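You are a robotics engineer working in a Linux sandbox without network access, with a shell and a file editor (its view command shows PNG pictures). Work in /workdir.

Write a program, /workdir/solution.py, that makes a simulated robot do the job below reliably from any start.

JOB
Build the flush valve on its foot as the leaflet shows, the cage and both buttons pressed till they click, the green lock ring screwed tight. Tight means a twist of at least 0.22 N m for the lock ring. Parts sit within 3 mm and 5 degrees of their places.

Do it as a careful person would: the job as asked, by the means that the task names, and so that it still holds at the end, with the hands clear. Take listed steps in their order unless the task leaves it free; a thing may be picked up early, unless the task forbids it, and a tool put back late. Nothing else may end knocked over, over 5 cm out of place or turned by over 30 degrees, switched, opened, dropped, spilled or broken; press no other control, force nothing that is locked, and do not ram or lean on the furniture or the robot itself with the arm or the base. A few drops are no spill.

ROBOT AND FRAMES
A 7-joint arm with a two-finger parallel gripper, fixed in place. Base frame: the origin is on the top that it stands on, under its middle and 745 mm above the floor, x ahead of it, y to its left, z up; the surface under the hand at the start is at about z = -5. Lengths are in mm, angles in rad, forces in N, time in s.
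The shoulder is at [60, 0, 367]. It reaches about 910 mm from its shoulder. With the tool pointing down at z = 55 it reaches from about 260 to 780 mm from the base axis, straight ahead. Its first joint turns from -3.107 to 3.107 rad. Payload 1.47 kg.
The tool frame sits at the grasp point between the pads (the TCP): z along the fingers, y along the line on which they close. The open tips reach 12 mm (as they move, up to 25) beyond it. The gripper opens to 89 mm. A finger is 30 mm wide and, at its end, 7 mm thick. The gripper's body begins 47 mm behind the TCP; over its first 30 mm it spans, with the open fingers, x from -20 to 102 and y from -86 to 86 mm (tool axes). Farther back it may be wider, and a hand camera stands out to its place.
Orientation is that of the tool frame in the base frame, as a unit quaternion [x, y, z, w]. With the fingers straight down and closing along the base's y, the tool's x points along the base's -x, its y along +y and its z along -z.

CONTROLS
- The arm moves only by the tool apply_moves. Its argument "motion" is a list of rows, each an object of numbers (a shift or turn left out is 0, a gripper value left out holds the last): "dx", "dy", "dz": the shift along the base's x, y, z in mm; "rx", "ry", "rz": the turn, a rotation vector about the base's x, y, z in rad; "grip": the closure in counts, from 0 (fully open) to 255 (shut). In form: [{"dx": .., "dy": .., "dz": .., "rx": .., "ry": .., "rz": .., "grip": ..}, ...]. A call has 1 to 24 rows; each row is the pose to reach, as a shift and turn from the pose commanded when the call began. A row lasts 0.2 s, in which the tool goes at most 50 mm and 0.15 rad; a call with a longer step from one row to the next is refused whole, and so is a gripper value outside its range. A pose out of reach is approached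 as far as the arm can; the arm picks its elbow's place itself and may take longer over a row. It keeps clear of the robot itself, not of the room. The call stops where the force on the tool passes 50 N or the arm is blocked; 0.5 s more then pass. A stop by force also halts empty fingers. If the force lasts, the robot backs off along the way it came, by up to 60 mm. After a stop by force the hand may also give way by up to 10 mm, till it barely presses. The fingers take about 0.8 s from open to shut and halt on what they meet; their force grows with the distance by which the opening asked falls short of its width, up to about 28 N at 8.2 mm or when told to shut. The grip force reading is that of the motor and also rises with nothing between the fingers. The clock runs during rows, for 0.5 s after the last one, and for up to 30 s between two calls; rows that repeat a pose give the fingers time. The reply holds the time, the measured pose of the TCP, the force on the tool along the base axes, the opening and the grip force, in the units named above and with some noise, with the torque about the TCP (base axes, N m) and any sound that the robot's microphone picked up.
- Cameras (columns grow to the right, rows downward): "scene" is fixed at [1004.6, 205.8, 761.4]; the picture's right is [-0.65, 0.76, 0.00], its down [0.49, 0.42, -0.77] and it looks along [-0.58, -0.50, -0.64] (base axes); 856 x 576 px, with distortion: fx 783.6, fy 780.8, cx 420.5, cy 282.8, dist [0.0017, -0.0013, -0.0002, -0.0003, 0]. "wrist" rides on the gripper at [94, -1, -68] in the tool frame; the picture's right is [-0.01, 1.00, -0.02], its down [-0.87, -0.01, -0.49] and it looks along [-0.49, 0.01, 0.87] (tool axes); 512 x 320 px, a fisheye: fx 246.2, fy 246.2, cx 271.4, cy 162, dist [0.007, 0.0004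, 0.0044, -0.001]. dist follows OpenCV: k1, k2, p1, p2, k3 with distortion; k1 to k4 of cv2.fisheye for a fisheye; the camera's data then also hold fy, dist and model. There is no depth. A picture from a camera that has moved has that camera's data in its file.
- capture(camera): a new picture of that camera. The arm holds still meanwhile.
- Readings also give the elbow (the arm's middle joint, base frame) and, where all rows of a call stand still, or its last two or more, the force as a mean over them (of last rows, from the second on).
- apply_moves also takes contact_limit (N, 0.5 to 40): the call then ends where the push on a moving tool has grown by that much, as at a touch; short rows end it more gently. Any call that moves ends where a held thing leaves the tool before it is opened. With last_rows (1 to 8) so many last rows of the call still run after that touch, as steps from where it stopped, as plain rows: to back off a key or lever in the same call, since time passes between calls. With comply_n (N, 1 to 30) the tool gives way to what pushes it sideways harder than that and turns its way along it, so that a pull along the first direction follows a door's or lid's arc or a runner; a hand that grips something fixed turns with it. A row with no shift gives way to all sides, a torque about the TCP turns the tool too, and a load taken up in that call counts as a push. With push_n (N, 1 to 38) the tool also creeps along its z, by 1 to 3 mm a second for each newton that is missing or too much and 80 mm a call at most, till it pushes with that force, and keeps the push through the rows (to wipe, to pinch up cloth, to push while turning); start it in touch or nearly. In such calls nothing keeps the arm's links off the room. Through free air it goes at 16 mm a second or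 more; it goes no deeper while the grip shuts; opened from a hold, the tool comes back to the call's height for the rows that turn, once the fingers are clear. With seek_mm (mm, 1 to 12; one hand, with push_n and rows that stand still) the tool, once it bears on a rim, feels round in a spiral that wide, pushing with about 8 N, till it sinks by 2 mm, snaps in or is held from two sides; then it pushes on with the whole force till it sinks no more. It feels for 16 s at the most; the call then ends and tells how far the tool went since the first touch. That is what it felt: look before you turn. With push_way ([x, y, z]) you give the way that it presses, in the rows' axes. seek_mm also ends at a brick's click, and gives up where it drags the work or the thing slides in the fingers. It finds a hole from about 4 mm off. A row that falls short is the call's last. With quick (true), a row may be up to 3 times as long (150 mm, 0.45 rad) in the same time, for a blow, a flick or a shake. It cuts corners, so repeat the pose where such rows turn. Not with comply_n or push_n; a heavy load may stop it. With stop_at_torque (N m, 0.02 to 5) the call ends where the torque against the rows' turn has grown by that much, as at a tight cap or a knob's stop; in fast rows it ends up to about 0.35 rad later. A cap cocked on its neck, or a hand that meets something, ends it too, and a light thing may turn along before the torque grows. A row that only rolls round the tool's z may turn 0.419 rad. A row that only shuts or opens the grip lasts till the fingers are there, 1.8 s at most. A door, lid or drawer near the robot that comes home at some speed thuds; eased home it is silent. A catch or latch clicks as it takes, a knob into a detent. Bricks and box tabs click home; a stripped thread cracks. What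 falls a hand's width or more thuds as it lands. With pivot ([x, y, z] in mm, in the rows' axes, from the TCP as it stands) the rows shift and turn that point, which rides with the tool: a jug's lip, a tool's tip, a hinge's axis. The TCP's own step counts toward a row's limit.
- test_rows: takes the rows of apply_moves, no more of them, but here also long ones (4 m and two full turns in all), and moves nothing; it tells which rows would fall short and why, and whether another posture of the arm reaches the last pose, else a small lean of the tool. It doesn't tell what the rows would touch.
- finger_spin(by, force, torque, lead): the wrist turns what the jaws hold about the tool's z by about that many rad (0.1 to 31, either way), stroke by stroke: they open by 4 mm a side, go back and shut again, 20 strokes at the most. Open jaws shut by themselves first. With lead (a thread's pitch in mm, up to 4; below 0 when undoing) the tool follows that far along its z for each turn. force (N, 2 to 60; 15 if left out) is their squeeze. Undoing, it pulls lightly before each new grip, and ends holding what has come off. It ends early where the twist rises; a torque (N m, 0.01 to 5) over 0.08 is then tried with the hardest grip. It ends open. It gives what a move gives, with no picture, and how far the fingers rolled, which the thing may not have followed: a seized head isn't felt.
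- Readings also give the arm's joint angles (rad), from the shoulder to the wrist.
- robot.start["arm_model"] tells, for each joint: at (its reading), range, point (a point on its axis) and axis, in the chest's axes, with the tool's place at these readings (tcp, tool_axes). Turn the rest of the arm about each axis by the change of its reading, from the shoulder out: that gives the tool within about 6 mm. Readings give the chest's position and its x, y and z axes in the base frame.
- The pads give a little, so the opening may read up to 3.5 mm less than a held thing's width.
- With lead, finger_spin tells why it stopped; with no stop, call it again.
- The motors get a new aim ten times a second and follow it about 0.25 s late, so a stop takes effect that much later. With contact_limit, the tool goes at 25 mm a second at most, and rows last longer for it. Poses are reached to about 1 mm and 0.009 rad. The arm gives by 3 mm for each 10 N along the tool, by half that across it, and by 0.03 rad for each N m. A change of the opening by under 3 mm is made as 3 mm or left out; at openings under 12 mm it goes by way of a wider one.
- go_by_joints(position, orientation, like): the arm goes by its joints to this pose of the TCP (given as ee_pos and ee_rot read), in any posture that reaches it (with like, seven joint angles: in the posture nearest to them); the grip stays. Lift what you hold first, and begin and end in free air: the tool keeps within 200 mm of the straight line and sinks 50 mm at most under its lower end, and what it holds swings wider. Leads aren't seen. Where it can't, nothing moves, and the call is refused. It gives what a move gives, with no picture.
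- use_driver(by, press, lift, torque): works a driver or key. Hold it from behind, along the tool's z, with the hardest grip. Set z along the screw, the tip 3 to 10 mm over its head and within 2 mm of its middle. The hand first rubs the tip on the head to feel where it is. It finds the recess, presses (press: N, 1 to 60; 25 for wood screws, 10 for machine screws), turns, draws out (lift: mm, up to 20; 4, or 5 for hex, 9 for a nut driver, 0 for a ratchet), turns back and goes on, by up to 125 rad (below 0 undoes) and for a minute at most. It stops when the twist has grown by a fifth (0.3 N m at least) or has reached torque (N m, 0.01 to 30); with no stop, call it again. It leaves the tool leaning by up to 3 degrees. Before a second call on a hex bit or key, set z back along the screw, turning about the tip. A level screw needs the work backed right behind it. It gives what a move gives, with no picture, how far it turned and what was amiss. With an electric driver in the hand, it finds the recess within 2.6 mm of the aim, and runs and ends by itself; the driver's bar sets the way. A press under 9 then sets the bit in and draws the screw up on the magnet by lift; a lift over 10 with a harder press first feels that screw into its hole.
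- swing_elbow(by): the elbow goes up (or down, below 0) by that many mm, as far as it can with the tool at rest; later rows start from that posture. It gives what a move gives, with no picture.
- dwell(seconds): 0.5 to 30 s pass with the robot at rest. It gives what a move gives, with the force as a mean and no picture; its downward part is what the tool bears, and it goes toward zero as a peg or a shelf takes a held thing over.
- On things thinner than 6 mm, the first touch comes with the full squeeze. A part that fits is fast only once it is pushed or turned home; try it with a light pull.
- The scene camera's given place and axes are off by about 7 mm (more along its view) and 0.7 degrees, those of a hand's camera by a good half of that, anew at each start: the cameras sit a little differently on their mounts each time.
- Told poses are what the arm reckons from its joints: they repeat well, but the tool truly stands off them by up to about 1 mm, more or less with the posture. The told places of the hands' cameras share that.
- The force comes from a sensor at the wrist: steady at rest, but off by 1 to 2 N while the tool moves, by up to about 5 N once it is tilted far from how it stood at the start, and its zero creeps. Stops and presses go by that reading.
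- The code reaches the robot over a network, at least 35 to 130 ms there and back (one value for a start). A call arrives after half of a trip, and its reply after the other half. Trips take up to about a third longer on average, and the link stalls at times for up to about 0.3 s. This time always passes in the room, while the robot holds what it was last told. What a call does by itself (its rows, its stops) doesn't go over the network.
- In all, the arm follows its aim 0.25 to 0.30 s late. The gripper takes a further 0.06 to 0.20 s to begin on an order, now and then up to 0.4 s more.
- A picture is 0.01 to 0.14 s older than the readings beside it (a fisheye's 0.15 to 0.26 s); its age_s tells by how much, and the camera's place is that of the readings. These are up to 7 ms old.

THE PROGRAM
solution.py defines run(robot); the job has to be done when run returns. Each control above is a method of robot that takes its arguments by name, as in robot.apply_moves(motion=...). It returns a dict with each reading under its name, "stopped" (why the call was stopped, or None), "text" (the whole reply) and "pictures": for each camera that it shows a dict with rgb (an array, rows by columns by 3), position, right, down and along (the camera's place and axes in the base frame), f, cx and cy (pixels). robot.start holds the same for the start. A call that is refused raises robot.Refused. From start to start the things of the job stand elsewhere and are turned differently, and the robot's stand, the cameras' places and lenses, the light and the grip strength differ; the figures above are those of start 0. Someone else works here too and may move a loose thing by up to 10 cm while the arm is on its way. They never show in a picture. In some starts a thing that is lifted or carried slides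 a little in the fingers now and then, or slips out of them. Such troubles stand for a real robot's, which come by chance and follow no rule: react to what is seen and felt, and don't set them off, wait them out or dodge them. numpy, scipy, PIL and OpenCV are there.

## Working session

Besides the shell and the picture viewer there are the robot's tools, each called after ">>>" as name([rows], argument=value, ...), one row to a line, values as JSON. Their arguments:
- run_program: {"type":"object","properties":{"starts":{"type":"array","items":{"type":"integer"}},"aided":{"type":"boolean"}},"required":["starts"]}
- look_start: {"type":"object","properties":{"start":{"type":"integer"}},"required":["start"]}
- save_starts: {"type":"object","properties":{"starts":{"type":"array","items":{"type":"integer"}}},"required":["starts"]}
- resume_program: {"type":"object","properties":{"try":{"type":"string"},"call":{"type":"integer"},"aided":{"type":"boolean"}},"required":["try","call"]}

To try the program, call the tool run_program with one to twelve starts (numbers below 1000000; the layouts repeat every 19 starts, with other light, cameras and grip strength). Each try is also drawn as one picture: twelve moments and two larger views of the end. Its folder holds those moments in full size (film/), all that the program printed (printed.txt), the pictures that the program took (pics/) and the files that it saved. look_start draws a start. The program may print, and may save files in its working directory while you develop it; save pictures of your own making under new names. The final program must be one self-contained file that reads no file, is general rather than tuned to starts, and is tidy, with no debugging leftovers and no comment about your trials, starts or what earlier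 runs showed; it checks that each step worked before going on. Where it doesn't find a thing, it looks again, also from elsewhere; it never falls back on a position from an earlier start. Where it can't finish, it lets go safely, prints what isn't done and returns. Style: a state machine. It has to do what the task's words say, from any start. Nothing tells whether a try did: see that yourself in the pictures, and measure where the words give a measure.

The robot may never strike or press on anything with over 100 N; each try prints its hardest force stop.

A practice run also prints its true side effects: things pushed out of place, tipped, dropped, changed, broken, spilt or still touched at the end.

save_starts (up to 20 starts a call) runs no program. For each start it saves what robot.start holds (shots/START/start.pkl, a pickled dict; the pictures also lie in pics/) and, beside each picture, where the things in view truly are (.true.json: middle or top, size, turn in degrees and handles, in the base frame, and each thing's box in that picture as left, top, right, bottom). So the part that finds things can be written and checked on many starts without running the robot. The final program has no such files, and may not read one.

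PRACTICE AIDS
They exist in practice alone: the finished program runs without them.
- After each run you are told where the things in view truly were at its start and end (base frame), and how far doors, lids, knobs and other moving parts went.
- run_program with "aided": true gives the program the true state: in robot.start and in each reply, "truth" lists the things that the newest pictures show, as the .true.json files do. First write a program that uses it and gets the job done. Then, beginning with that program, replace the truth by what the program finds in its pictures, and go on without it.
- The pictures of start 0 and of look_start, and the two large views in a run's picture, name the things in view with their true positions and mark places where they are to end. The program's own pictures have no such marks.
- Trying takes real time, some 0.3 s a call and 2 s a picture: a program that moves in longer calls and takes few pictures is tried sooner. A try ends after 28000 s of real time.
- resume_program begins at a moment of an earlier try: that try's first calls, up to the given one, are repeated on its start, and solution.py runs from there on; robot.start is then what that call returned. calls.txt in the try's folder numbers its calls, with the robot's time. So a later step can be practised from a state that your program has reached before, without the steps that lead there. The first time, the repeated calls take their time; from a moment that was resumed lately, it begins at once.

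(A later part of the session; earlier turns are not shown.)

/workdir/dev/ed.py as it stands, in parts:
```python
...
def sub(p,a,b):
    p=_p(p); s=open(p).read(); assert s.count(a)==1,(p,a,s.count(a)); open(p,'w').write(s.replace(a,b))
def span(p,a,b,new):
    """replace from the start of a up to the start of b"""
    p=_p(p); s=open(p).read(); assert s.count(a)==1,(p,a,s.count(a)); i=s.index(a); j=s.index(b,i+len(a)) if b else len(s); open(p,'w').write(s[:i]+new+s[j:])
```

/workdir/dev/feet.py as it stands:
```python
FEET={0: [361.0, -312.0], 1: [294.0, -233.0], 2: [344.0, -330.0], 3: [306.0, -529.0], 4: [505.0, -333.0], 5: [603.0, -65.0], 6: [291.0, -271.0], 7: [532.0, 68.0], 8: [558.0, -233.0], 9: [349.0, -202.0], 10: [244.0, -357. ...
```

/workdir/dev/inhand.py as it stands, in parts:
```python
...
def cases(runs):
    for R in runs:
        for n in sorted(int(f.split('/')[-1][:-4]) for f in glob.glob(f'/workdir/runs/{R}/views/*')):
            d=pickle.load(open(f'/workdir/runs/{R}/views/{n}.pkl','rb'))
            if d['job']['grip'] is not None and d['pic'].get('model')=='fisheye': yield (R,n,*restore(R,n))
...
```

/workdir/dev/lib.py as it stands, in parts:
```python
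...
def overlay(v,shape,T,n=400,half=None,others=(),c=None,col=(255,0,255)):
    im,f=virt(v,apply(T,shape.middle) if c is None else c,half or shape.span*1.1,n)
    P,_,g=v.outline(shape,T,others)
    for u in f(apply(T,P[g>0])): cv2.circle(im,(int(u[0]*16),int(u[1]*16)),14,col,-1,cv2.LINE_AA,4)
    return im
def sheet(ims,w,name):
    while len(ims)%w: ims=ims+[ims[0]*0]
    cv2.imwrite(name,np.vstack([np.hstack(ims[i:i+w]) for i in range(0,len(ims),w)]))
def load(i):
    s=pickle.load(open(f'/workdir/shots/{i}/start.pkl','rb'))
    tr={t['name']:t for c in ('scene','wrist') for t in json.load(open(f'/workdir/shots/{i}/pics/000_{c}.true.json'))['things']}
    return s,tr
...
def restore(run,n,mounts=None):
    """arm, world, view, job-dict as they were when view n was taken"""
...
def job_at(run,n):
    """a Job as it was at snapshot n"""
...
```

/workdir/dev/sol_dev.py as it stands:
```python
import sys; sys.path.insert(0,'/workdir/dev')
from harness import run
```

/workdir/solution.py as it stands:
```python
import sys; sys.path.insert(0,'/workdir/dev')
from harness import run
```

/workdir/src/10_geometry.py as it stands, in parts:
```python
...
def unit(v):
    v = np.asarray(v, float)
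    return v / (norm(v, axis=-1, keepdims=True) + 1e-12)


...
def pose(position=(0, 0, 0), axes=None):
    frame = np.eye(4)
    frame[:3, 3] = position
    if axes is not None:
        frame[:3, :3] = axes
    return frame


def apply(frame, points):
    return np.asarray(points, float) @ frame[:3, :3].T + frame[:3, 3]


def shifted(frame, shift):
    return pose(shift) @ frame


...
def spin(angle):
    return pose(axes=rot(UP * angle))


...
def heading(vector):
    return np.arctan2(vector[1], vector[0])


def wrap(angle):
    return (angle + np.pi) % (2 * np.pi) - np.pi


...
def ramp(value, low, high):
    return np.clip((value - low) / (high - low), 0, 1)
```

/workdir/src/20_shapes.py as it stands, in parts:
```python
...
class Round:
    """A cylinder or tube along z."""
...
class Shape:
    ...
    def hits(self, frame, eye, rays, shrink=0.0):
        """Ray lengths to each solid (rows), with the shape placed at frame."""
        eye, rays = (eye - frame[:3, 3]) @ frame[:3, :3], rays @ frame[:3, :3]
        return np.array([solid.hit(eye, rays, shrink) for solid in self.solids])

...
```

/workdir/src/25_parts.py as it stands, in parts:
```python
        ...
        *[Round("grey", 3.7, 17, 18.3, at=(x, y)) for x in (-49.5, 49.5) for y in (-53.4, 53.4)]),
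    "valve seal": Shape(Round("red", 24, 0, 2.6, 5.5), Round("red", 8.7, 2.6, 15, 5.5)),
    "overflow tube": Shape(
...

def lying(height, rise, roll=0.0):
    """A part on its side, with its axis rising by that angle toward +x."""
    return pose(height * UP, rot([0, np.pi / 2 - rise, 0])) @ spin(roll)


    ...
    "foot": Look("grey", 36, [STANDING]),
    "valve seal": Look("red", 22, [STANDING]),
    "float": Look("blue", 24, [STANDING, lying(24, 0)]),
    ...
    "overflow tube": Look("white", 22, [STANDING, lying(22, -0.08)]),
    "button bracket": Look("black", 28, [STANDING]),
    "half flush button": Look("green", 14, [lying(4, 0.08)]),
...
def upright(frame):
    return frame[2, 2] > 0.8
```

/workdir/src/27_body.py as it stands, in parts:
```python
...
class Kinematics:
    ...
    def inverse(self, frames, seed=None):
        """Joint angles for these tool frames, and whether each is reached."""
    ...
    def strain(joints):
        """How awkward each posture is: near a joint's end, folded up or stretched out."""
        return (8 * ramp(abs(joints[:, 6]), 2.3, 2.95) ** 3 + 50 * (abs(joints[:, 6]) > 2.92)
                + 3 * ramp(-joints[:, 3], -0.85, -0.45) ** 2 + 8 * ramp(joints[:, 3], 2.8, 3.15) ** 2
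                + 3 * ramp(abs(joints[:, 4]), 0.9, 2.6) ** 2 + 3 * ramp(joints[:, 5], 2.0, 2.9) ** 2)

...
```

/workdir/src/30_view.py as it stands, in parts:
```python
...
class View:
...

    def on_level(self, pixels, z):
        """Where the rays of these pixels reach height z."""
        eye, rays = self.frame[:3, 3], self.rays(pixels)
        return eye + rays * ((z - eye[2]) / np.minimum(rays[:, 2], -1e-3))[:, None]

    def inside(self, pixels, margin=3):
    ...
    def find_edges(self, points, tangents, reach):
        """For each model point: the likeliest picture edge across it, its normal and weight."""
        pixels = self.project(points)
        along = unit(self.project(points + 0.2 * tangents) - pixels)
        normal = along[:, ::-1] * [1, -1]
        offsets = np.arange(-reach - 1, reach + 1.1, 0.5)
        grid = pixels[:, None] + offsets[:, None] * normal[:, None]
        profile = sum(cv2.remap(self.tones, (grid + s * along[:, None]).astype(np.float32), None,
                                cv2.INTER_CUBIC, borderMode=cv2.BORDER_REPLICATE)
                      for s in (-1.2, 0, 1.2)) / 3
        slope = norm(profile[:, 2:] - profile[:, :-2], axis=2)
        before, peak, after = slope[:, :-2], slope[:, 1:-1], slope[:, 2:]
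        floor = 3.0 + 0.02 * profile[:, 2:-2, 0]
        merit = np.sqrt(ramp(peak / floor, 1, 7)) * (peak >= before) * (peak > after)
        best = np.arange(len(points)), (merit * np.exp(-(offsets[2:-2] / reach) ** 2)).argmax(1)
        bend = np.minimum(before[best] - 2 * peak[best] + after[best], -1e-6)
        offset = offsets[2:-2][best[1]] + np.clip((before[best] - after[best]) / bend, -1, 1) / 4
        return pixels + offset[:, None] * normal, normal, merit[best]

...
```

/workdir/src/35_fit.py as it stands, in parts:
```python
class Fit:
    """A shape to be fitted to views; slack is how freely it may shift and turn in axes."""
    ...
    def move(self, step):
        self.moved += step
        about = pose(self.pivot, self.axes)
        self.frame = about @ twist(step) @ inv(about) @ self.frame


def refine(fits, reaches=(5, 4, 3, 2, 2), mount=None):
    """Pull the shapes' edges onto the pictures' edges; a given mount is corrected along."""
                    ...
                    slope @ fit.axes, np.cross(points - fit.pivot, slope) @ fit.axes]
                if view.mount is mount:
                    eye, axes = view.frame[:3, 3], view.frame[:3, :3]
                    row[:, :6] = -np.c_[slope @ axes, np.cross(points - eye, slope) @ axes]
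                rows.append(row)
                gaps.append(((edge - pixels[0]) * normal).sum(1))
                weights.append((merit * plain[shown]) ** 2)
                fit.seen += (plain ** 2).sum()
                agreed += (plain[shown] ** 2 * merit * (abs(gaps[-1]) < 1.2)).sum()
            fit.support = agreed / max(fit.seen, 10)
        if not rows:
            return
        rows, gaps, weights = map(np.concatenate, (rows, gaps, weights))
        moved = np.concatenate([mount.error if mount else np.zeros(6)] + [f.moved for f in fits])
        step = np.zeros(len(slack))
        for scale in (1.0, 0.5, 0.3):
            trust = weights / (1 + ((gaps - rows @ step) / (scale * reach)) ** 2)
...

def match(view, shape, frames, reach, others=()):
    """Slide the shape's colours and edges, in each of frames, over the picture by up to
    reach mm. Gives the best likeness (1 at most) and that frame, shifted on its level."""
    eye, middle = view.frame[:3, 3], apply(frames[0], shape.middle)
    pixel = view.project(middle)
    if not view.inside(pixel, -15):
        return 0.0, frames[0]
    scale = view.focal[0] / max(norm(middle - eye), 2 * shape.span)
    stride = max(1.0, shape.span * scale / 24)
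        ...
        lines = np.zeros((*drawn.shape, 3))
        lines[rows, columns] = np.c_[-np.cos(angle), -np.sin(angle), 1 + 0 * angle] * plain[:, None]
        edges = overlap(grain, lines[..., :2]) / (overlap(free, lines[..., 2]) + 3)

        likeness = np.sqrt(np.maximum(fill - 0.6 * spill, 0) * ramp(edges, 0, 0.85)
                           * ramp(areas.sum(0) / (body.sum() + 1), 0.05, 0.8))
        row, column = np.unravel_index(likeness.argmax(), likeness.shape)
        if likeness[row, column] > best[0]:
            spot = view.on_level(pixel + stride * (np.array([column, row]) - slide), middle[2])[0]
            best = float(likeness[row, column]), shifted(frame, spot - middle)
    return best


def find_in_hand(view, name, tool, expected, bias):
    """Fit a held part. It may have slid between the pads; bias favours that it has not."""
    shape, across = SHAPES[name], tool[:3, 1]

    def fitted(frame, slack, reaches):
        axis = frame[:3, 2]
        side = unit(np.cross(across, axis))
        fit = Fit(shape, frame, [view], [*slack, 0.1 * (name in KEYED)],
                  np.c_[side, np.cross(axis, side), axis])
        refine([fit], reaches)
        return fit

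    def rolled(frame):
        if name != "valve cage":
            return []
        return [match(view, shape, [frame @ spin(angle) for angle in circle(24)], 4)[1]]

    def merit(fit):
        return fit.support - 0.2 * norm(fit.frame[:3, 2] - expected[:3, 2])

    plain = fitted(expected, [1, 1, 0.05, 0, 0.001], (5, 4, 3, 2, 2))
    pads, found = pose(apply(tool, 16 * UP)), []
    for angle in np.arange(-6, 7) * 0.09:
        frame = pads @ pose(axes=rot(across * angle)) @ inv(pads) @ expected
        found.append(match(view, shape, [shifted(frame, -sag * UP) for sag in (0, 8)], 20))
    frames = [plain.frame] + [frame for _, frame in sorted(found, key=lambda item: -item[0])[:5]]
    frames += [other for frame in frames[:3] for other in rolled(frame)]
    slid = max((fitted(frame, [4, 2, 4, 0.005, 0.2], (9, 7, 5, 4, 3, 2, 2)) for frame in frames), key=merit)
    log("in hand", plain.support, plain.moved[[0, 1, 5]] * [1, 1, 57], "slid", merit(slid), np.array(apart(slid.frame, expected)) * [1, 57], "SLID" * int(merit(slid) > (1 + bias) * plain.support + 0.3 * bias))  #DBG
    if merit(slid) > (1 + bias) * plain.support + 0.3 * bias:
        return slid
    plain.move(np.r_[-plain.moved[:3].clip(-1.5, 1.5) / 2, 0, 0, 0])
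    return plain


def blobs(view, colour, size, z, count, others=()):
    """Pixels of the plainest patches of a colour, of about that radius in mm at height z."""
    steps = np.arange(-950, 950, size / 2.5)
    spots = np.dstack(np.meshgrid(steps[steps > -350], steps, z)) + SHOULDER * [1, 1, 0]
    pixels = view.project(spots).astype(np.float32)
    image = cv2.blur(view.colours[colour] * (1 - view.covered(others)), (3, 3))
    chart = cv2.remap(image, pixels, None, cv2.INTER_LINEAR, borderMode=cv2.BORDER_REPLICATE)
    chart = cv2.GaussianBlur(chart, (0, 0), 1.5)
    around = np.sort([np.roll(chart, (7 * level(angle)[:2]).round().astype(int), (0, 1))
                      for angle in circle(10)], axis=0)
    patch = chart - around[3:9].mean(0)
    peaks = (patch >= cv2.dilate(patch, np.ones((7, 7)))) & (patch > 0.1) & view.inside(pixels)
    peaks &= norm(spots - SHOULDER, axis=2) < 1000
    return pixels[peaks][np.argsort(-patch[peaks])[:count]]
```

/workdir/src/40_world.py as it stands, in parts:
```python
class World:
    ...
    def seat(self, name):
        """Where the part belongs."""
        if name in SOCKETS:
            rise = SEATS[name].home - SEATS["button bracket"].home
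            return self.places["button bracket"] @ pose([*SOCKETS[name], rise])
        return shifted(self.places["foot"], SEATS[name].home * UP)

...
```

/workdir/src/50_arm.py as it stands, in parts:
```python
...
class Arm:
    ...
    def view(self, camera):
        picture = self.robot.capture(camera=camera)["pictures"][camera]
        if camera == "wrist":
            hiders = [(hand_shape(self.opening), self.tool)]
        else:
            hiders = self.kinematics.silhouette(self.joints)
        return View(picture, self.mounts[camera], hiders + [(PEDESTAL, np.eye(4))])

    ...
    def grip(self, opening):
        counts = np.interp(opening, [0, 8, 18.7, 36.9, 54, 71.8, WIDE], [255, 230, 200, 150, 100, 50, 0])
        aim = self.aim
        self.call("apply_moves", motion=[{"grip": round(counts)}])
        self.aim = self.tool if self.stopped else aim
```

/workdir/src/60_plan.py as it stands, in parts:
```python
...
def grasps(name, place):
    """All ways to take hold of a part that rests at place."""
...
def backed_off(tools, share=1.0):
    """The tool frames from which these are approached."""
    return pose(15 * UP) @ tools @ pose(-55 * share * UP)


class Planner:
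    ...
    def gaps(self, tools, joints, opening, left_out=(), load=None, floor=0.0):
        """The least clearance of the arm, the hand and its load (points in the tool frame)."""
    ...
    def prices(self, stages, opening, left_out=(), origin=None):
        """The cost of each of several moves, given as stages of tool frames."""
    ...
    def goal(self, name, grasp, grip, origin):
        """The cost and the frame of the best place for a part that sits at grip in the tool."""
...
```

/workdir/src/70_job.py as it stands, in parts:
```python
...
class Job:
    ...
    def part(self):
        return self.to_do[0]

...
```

```bash
cd /workdir && cat dev/inhand.py dev/t_hand.py dev/t_scene.py; grep -B3 -E "^in hand" runs/024_start6/log.txt | grep -E "view|in hand|truth" | head -24 | cut -c1-150
```

```text
from lib import *
def cases(runs):
    for R in runs:
        for n in sorted(int(f.split('/')[-1][:-4]) for f in glob.glob(f'/workdir/runs/{R}/views/*')):
            d=pickle.load(open(f'/workdir/runs/{R}/views/{n}.pkl','rb'))
            if d['job']['grip'] is not None and d['pic'].get('model')=='fisheye': yield (R,n,*restore(R,n))
if __name__=='__main__':
    import harness
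    ims=[]
    for R,n,a,w,v,d in cases(sys.argv[1:]):
        im=overlay(v,SHAPES[d['job']['to_do'][0]],a.tool@d['job']['grip'],300,half=60); cv2.putText(im,f'{R[:3]} {n}',(5,20),0,.6,(0,255,255),2); ims.append(im)
    sheet(ims,5,'../v/a.png')
from inhand import *
import harness,lib
rng=np.random.default_rng(0); ims=[]; olog=lib.log
for R,n,a,w,v,d in cases(sys.argv[1:]):
    name=d['job']['to_do'][0]; t=time.time(); print(R[:3],n,name[-9:],end=' '); lib.log=olog
    f=find_in_hand(v,name,a.tool,a.tool@d['job']['grip']); t=time.time()-t; lib.log=lambda *a:0
    ims.append(overlay(v,SHAPES[name],f.frame,300,half=60)); out=[]
    for k in range(5):
        P=a.tool@pose(16*UP); e=P@twist([rng.uniform(-4,4),0,0,0,rng.uniform(-.35,.35),0])@inv(P); g=find_in_hand(v,name,a.tool,shifted(e@f.frame,rng.uniform(0,8)*UP))
        out.append('%.1f/%.0f/%.2f'%(norm((g.frame-f.frame)[:2,3]),57*norm((g.frame-f.frame)[:3,2]),g.support))
    print('     %.1fs'%t,*out)
sheet(ims,5,'../v/a.png')
from lib import *
from feet import FEET
def one(i):
    s,tr=load(i); m=Mount(); v=View(s['pictures']['scene'],m,Kinematics(s).silhouette(s['joint angles'])+[(PEDESTAL,np.eye(4))])
    for j in range(i%19,60,19):
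        for n,t in load(j)[1].items(): tr.setdefault(n,t)
    tr['foot']={'centre':FEET[i%19]}
    w=World(); t0=time.time(); w.find_leaflet(v); sc={}
    orig=w.search
    def srch(v,n):
        r=orig(v,n); sc[n]=r[0]; return r
    w.search=srch; w.survey(v,list(LOOKS))
    err={n:apply(f,SHAPES[n].middle)[:2]-tr[n]['centre'][:2] for n,f in w.places.items() if n in tr}
    med=np.median(list(err.values()),0); o=''
    for n in ['leaflet',*LOOKS]:
        e=norm(err[n]-med) if n in err else -1
        o+=f" {int(100*sc.get(n,0)):2d}"+(('MISS' if n not in tr or v.shows(np.array([[*tr[n]['centre'][:2],20.]]))[0] else 'hid ') if n not in w.places else f'!{e:3.0f}' if e>(35 if n=='foot' else 15) else '    ')
    return f'{i:2d}{o} {time.time()-t0:.0f}s'
if __name__=='__main__':
    from multiprocessing import Pool
    cv2.setNumThreads(1)
    print('   leaf   foot   seal   float  ring   cage   tube   brack  half   full   stand')
    for r in Pool(2).imap(one,eval(sys.argv[1])):
        if '!' in r or 'MISS' in r or 'hid' in r: print(r)
   view 35 wrist
truth in hand [ 1.5 -0.2  0.5] tilt 0 0
in hand 0.34 [0.18 1.29 0.  ] slid 0.54 [16.25  8.77] SLID
   view 37 wrist
truth in hand [ 5.6 -7.2 13.9] tilt 9 0
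in hand 0.56 [-0.25  0.24  0.  ] slid 0.53 [1.46 1.66] 
   view 46 wrist
truth in hand [ 5.4 -6.3 13.4] tilt 6 0
in hand 0.49 [-0.56  0.1  -0.  ] slid 0.53 [1.26 5.95] 
   view 56 wrist
truth in hand [ 5.6 -5.4 13.5] tilt 6 0
in hand 0.53 [0.15 0.25 0.  ] slid 0.59 [3.35 2.44] SLID
   view 74 wrist
truth in hand [ 0.3 -0.1 -0. ] tilt 0 0
in hand 0.42 [ 0.82  0.58 -0.  ] slid 0.55 [13.83  7.67] 
   view 95 wrist
truth in hand [ 1.1 -1.4  0.9] tilt 0 0
in hand 0.39 [ 1.16 -0.07  0.  ] slid 0.48 [1.68 1.31] 
   view 113 wrist
truth in hand [0.3 0.2 0.2] tilt 1 0
in hand 0.60 [ 0.58 -0.24  0.  ] slid 0.74 [1.5  0.35] 
   view 136 wrist
truth in hand [ 1.4  2.4 -0.5] tilt 1 0
in hand 0.26 [-0.62  1.92  3.62] slid 0.27 [2.1  3.62] 
```

```bash
cd /workdir && cat > dev/t1.py <<'EOF'
from lib import *
import harness
ims=[]
for n in (35,74,95,136,169):
    try: a,w,v,d=restore('024_start6',n)
    except Exception as e: print(n,e); continue
    name=d['job']['to_do'][0]; T=a.tool@d['job']['grip']
    f=find_in_hand(v,name,a.tool,T,-.5)
    ims.append(np.vstack([overlay(v,SHAPES[name],T,380,half=50),overlay(v,SHAPES[name],f.frame,380,half=50)]))
sheet(ims,len(ims),'../v/a.png')
EOF
./py t1.py; grep -B3 -E "^in hand" runs/024_start6/log.txt | grep -E "view" | tr '\n' ' '; nproc
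```

```text
in hand 0.34 [0.18 1.29 0.  ] slid 0.54 [16.25  8.77] SLID
in hand 0.42 [ 0.82  0.58 -0.  ] slid 0.55 [13.83  7.67] SLID
in hand 0.39 [ 1.16 -0.07  0.  ] slid 0.48 [1.68 1.31] SLID
in hand 0.26 [-0.62  1.92  3.62] slid 0.27 [2.1  3.62] SLID
169 [Errno 2] No such file or directory: '/workdir/runs/024_start6/views/169.pkl'
   view 35 wrist    view 37 wrist    view 46 wrist    view 56 wrist    view 74 wrist    view 95 wrist    view 113 wrist    view 136 wrist    view 170 wrist    view 197 wrist    view 199 wrist    view 222 wrist    view 240 wrist    view 261 wrist    view 292 wrist    view 318 wrist    view 342 wrist    view 375 wrist    view 393 wrist    view 411 wrist    view 429 wrist    view 461 wrist    view 494 wrist    view 512 wrist    view 530 wrist    view 548 wrist    view 566 wrist    view 584 wrist    view 602 wrist    view 620 wrist    view 638 wrist    view 656 wrist    view 689 wrist    view 707 wrist    view 740 wrist    view 760 wrist 2
```

View /workdir/v/a.png

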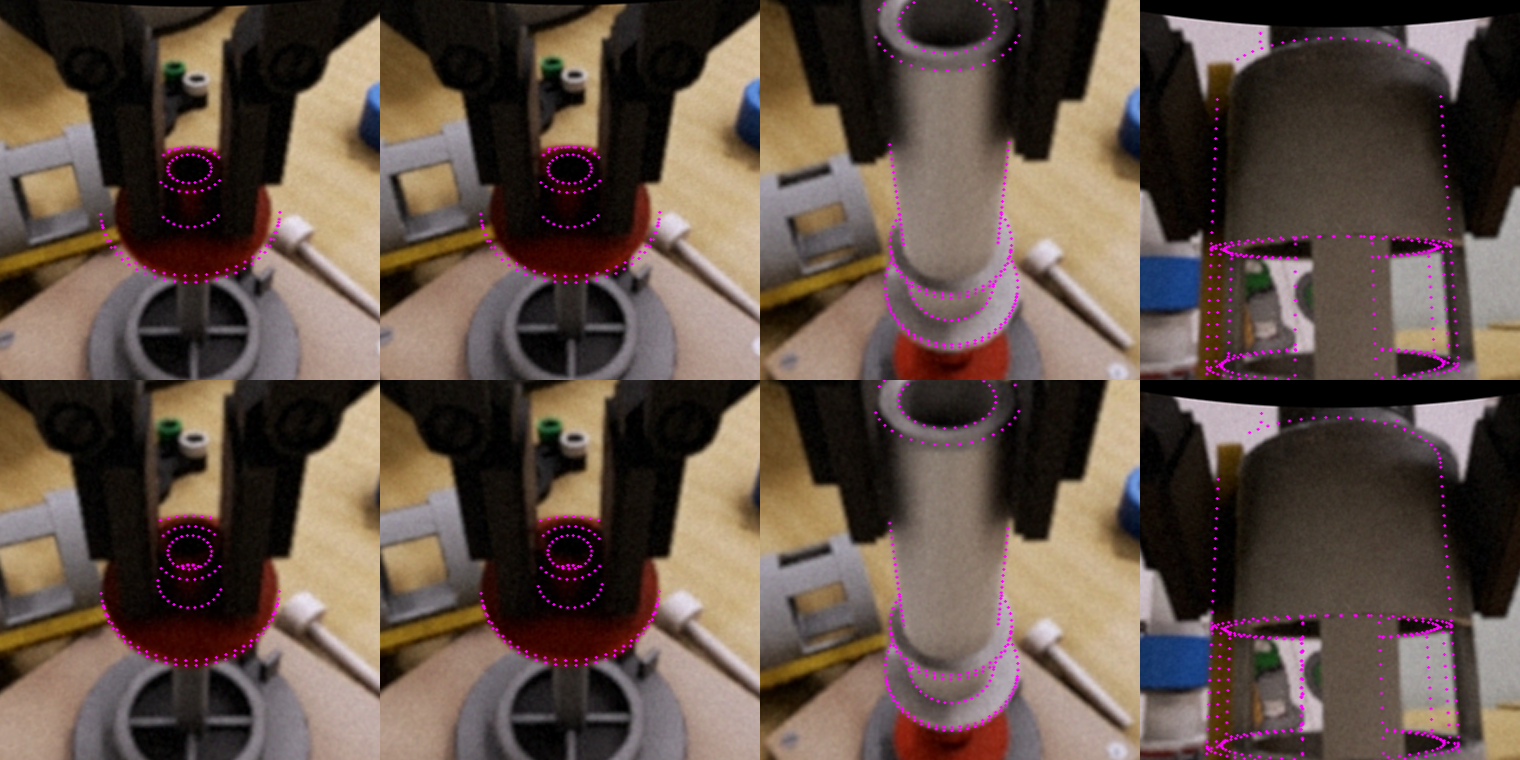

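```bash
cd /workdir && cat > dev/t1.py <<'EOF'
from lib import *
from collections import defaultdict
S=defaultdict(lambda:defaultdict(list))
for i in range(60):
    for n,t in load(i)[1].items(): S[n][tuple(t['size'])].append(i)
for n in S: print(n,{k:(len(v) if len(v)>8 else v) for k,v in S[n].items()} if len(S[n])<6 else len(S[n]))
EOF
./py t1.py; ./py inhand.py 023_start0 023_start1 024_start2 024_start3 024_start9 >/dev/null; cat > dev/t2.py <<'EOF'
from inhand import *
import harness
ims=[]
for R,n,a,w,v,d in cases(['023_start0','023_start1','023_start5','024_start2','024_start3','024_start4','024_start8','024_start9']):
    if d['job']['to_do'][0]=='valve seal': ims.append(overlay(v,SHAPES['valve seal'],a.tool@d['job']['grip'],300,half=40)); print(R,n,a.opening)
for n in (26,31):
    a,w,v,d=restore('024_start6',n); ims.append(overlay(v,SHAPES['valve seal'],w.places['valve seal'],300,half=40))
sheet(ims,5,'../v/a.png')
EOF
./py t2.py
```

```text
valve seal {(48.0, 48.0, 15.0): 60}
overflow tube {(44.0, 44.0, 105.0): 60}
float {(48.0, 48.0, 28.0): 60}
button bracket {(54.0, 79.0, 20.0): 60}
valve cage {(58.0, 64.0, 108.0): 60}
lock ring {(50.0, 50.0, 24.0): 59}
full flush button {(22.0, 22.0, 64.0): 60}
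half flush button {(16.0, 16.0, 64.0): 60}
leaflet {(420.0, 193.0, 265.0): 29}
button stand {(100.0, 48.0, 26.0): 19}
023_start0 35 17.3
023_start1 35 18.0
023_start5 35 14.8
024_start2 35 18.0
024_start3 36 17.8
024_start4 35 17.9
024_start8 35 17.7
024_start9 35 18.1
```

View /workdir/v/a.png

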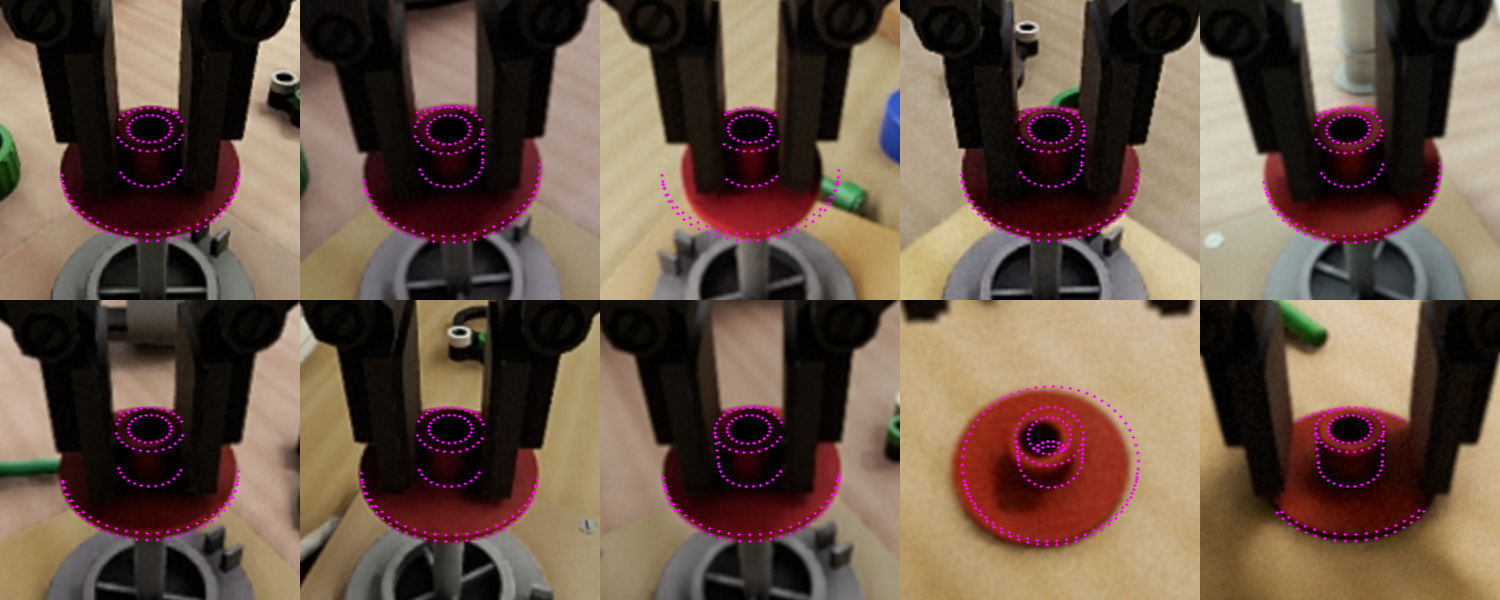

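```bash
cd /workdir
ls runs/024_start6/snap | sort -n | awk '$1+0>380' | head -12 | tr '\n' ' '; cat > dev/t1.py <<'EOF'
from lib import *
import harness
j=job_at('024_start6',399); P=j.planner; n=j.part; place=j.world.places[n]; print(j.world.places['foot'][:3,3],j.world.seat(n)[:3,3],j.world.places['leaflet'][:3,3],j.world.places['leaflet'][:3,0])
for g in grasps(n,place):
    if g.use=='mount':
        c,f=P.goal(n,g._replace(place=place),inv(g.tool)@place,g.tool); T=f@inv(place)@g.tool; q=P.kinematics.inverse(T)[0]
        print(round(g.cost,1),P.prices([g.tool[None],backed_off(g.tool[None])],g.opening,[n]),round(c,1),T[:3,2],T[:3,0],q[0],P.kinematics.strain(q),P.gaps(T[None],q,g.width+10,[n]))
EOF
./py t1.py
```

```text
381.pkl 384.pkl 391.pkl 394.pkl 398.pkl 399.pkl 402.pkl 409.pkl 412.pkl 416.pkl 417.pkl 420.pkl [ 312.1  -256.83   -6.5 ] [ 327.49 -214.44  102.61] [ 250.79 -383.73   -6.5 ] [ 0.17  0.98 -0.  ]
1.2 [59.62] 2.4 [-0.91 -0.17 -0.38] [ 0.37  0.07 -0.93] [-0.3   0.73 -0.01  1.77 -0.46  1.76 -0.3 ] [0.] [8.72]
0.8 [59.69] 2.3 [-0.86 -0.16 -0.49] [ 0.48  0.09 -0.87] [-0.32  0.63 -0.01  1.86 -0.44  1.64 -0.31] [0.] [9.05]
0.5 [59.78] 2.1 [-0.8   0.06 -0.59] [ 0.59 -0.04 -0.81] [-0.44  0.59 -0.01  1.84 -0.29  1.61 -0.24] [0.] [9.62]
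0.1 [59.87] 1.8 [-0.72  0.05 -0.69] [ 0.69 -0.05 -0.72] [-0.46  0.48 -0.01  1.95 -0.28  1.48 -0.25] [0.] [11.57]
0.3 [60.] 1.8 [-0.63  0.05 -0.77] [ 0.77 -0.06 -0.63] [-0.48  0.38 -0.01  2.07 -0.26  1.35 -0.27] [0.] [13.72]
0.7 [163.51] 1.9 [-0.53  0.04 -0.85] [ 0.84 -0.06 -0.53] [-0.51  0.27 -0.01  2.18 -0.24  1.21 -0.29] [0.] [14.03]
1.2 [1.15] 7.0 [-0.91 -0.17 -0.38] [-0.37 -0.07  0.93] [-0.3   0.73 -0.01  1.77 -0.46  1.76  2.84] [4.68] [8.72]
0.8 [1.22] 6.7 [-0.86 -0.16 -0.49] [-0.48 -0.09  0.87] [-0.32  0.63 -0.01  1.86 -0.44  1.64  2.84] [4.48] [9.05]
0.5 [1.31] 6.2 [-0.79 -0.15 -0.59] [-0.58 -0.11  0.81] [-0.34  0.53 -0.01  1.96 -0.42  1.52  2.82] [4.13] [9.2]
0.1 [1.4] 5.8 [-0.71 -0.13 -0.69] [-0.68 -0.13  0.72] [-0.37  0.42 -0.01  2.06 -0.4   1.4   2.8 ] [3.64] [9.29]
0.3 [8.62] 5.2 [-0.62 -0.12 -0.77] [-0.76 -0.14  0.63] [-0.4   0.32 -0.01  2.16 -0.38  1.27  2.77] [3.03] [9.31]
0.7 [161.74] 4.7 [-0.52 -0.1  -0.85] [-0.83 -0.16  0.53] [-0.44  0.22 -0.01  2.26 -0.35  1.15  2.73] [2.32] [9.28]
```

```bash
cd /workdir && grep -h -A3 -B3 "^in hand" runs/02[34]*/log.txt | grep -E "^(in hand|== insert)" | grep -B1 "insert \['valve cage" | grep "in hand"; cat > dev/t2.py <<'EOF'
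from inhand import *
import harness
ims=[]
for R,n,a,w,v,d in cases(['023_start0','023_start1','023_start5','024_start2','024_start4','024_start6','024_start8','024_start9']):
    T=a.tool@d['job']['grip']
    if d['job']['to_do'][0]=='valve cage' and upright(T):
        ims.append(overlay(v,SHAPES['valve cage'],T,300,half=55)); t=d['truth'].get('valve cage')
        print(R,n,a.opening,t and round(np.degrees(wrap(np.radians(t['yaw'])-heading(T[:3,0])))), round(np.degrees(heading(d['job']['grip'][:3,0]))))
sheet(ims,5,'../v/a.png')
EOF
./py t2.py
```

```text
in hand 0.57 [0.44 1.13 0.97] slid 0.68 [1.8  0.42] 
in hand 0.50 [ 0.13 -0.88 -0.08] slid 0.57 [1.74 0.76] 
in hand 0.53 [ 0.79 -0.53 -0.94] slid 0.54 [2.5  2.24] 
in hand 0.54 [ 2.77  0.54 -0.88] slid 0.48 [4.1  2.52] 
in hand 0.61 [ 0.1  -0.43  0.58] slid 0.61 [0.72 0.37] 
in hand 0.40 [-0.47  0.64  4.6 ] slid 0.52 [1.17 3.89] 
in hand 0.50 [-0.04  0.03  0.03] slid 0.49 [0.76 0.2 ] 
in hand 0.48 [0.29 0.54 0.85] slid 0.60 [1.72 0.51] 
in hand 0.55 [ 0.24 -0.19  0.07] slid 0.56 [2.5  1.93] 
023_start0 93 57.6 -2 -117
023_start0 111 36.9 90 -45
023_start1 126 57.7 121 -15
023_start1 128 57.7 0 -116
023_start1 146 36.9 91 -45
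023_start5 111 57.6 -178 66
023_start5 134 36.7 90 -135
024_start2 94 57.6 91 154
024_start2 113 36.7 90 135
024_start4 143 57.8 91 -116
024_start4 161 36.9 90 -135
024_start6 136 64.0 179 178
024_start6 170 37.5 85 0
024_start6 197 37.5 78 -5
024_start6 199 37.5 90 7
024_start8 97 57.6 91 -48
024_start8 117 36.9 91 -45
024_start9 95 57.7 179 -128
024_start9 114 36.6 91 -165
```

View /workdir/v/a.png

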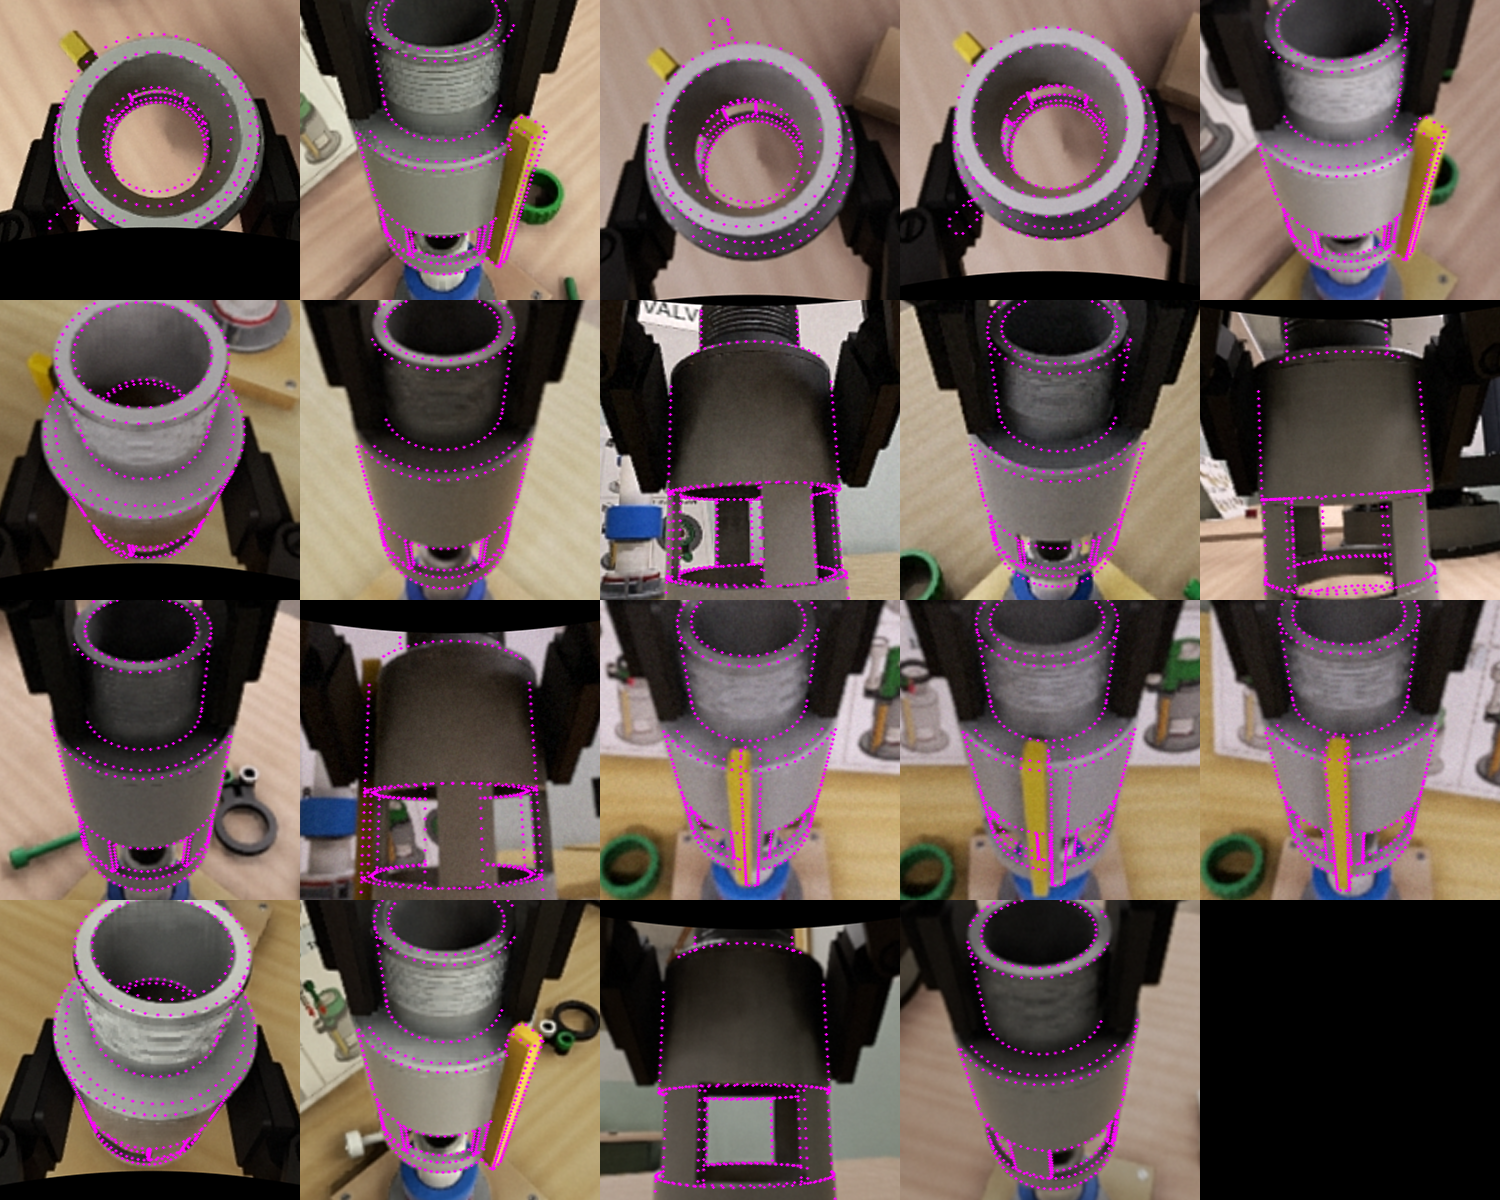

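```bash
cd /workdir && cp -r src /tmp/src_bak4 && cat dev/ed.py && cat > dev/e1.py <<'EOF'
from ed import *
# affine frames
sub('20','''        eye, rays = (eye - frame[:3, 3]) @ frame[:3, :3], rays @ frame[:3, :3]
        return np.array([solid.hit''','''        back = inv(frame)
        eye, rays = apply(back, eye), rays @ back[:3, :3].T
        return np.array([solid.hit''')
sub('25','''def lying(height, rise, roll=0.0):
    """A part on its side, with its axis rising by that angle toward +x."""
    return pose(height * UP, rot([0, np.pi / 2 - rise, 0])) @ spin(roll)
''','''def lying(height, rise):
    """A part with its origin at that height and its axis rising by that angle toward +x."""
    return pose(height * UP, rot([0, np.pi / 2 - rise, 0]))
''')
sub('25','Look("red", 22, [STANDING])','Look("red", 22, [STANDING, lying(15, -np.pi / 2)])')
sub('25','Look("black", 28, [STANDING])','Look("black", 28, [STANDING, lying(12.9, -1.76)])')
sub('25','Round("red", 8.7, 2.6, 15, 5.5)','Round("red", 8.8, 2.6, 15, 5.5)')
sub('30','''    def on_level(self, pixels, z):
        """Where the rays of these pixels reach height z."""
        eye, rays = self.frame[:3, 3], self.rays(pixels)
        return eye + rays * ((z - eye[2]) / np.minimum(rays[:, 2], -1e-3))[:, None]
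''','''    def on_level(self, pixels, height, up=UP):
        """Where the rays of these pixels come down to that height."""
        eye, rays = self.frame[:3, 3], self.rays(pixels)
        return eye + rays * ((height - eye @ up) / np.minimum(rays @ up, -1e-3))[:, None]
''')
sub('35','(plain[shown] ** 2 * merit * (abs(gaps[-1]) < 1.2)).sum()','(plain[shown] ** 2 * ramp(merit, 0, 0.6))[abs(gaps[-1]) < 1.2].sum()')
sub('30','ramp(peak / floor, 1, 7)','ramp(peak / floor, 0.8, 7)')
sub('35','''def match(view, shape, frames, reach, others=()):''','''def match(view, shape, frames, reach, others=(), up=UP):''')
sub('35','''            spot = view.on_level(pixel + stride * (np.array([column, row]) - slide), middle[2])[0]
            best = float(likeness[row, column]), shifted(frame, spot - middle)
    return best
''','''            seen = pixel + stride * (np.array([column, row]) - slide)
            shift = view.on_level(seen, middle @ up, up)[0] - middle
            best = float(likeness[row, column]), shifted(frame, shift)
    return best


def match_roll(view, shape, frame, most, others=()):
    """The frame, rolled about its own axis by up to most rad to suit the picture."""
    for angles in (np.linspace(-most, most, 3 + 2 * int(most / 0.3)), np.linspace(-0.12, 0.12, 7)):
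        best = match(view, shape, [frame @ spin(angle) for angle in angles], 3, others)[1]
        frame = pose(frame[:3, 3], best[:3, :3])
    return frame
''')
span('35','def find_in_hand','def blobs','''def find_in_hand(view, name, tool, expected, bias):
    """Fit a held part. It may have slid between the pads; bias favours that it has not."""
    shape, across = SHAPES[name], tool[:3, 1]

    def fitted(frame, slack, reaches):
        axis = frame[:3, 2]
        side = unit(np.cross(across, axis))
        fit = Fit(shape, frame, [view], [*slack, 0.03 * (name in KEYED)],
                  np.c_[side, np.cross(axis, side), axis])
        refine([fit], reaches)
        return fit

    def rolled(frame, most):
        return match_roll(view, shape, frame, most) if name == "valve cage" else frame

    def merit(fit):
        slide = apply(fit.frame @ inv(expected), pads[:3, 3]) - pads[:3, 3]
        return fit.support - 0.2 * norm(fit.frame[:3, 2] - expected[:3, 2]) - 0.005 * norm(slide)

    plain = fitted(rolled(expected, 0.1), [1, 1, 0.05, 0, 0.001], (5, 4, 3, 2, 2))
    pads, found = pose(apply(tool, 16 * UP)), []
    facing = unit(view.frame[:3, 3] - apply(expected, shape.middle))
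    for angle in np.arange(-6, 7) * 0.09:
        frame = pads @ pose(axes=rot(across * angle)) @ inv(pads) @ expected
        found.append(match(view, shape, [frame, shifted(frame, -8 * UP)], 20, up=facing))
    frames = [plain.frame] + [frame for _, frame in sorted(found, key=lambda item: -item[0])[:5]]
    frames += [rolled(frame, np.pi) for frame in frames[:3]]
    slid = max((fitted(frame, [4, 2, 4, 0.005, 0.2], (9, 7, 5, 4, 3, 2, 2)) for frame in frames),
               key=merit)
    log("in hand", plain.support, np.r_[plain.moved[:2], 57 * heading((inv(expected) @ plain.frame)[:3, 0])], "slid", merit(slid), np.array([norm((slid.frame - expected)[:3, 3]), 57 * norm((slid.frame - expected)[:3, 2])]), "SLID" * int(merit(slid) > (1 + bias) * plain.support + 0.3 * bias))  #DBG
    if merit(slid) > (1 + bias) * plain.support + 0.3 * bias:
        return slid
    plain.move(np.r_[-plain.moved[:3].clip(-1.5, 1.5) / 2, 0, 0, 0])
    return plain


''')
EOF
./py e1.py; grep -n "def blobs" src/35_fit.py
```

```text
import glob
def _p(p): return glob.glob(f'/workdir/src/{p}*')[0]
def sub(p,a,b):
    p=_p(p); s=open(p).read(); assert s.count(a)==1,(p,a,s.count(a)); open(p,'w').write(s.replace(a,b))
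def span(p,a,b,new):
    """replace from the start of a up to the start of b"""
    p=_p(p); s=open(p).read(); assert s.count(a)==1,(p,a,s.count(a)); i=s.index(a); j=s.index(b,i+len(a)) if b else len(s); open(p,'w').write(s[:i]+new+s[j:])
166:def blobs(view, colour, size, z, count, others=()):
```

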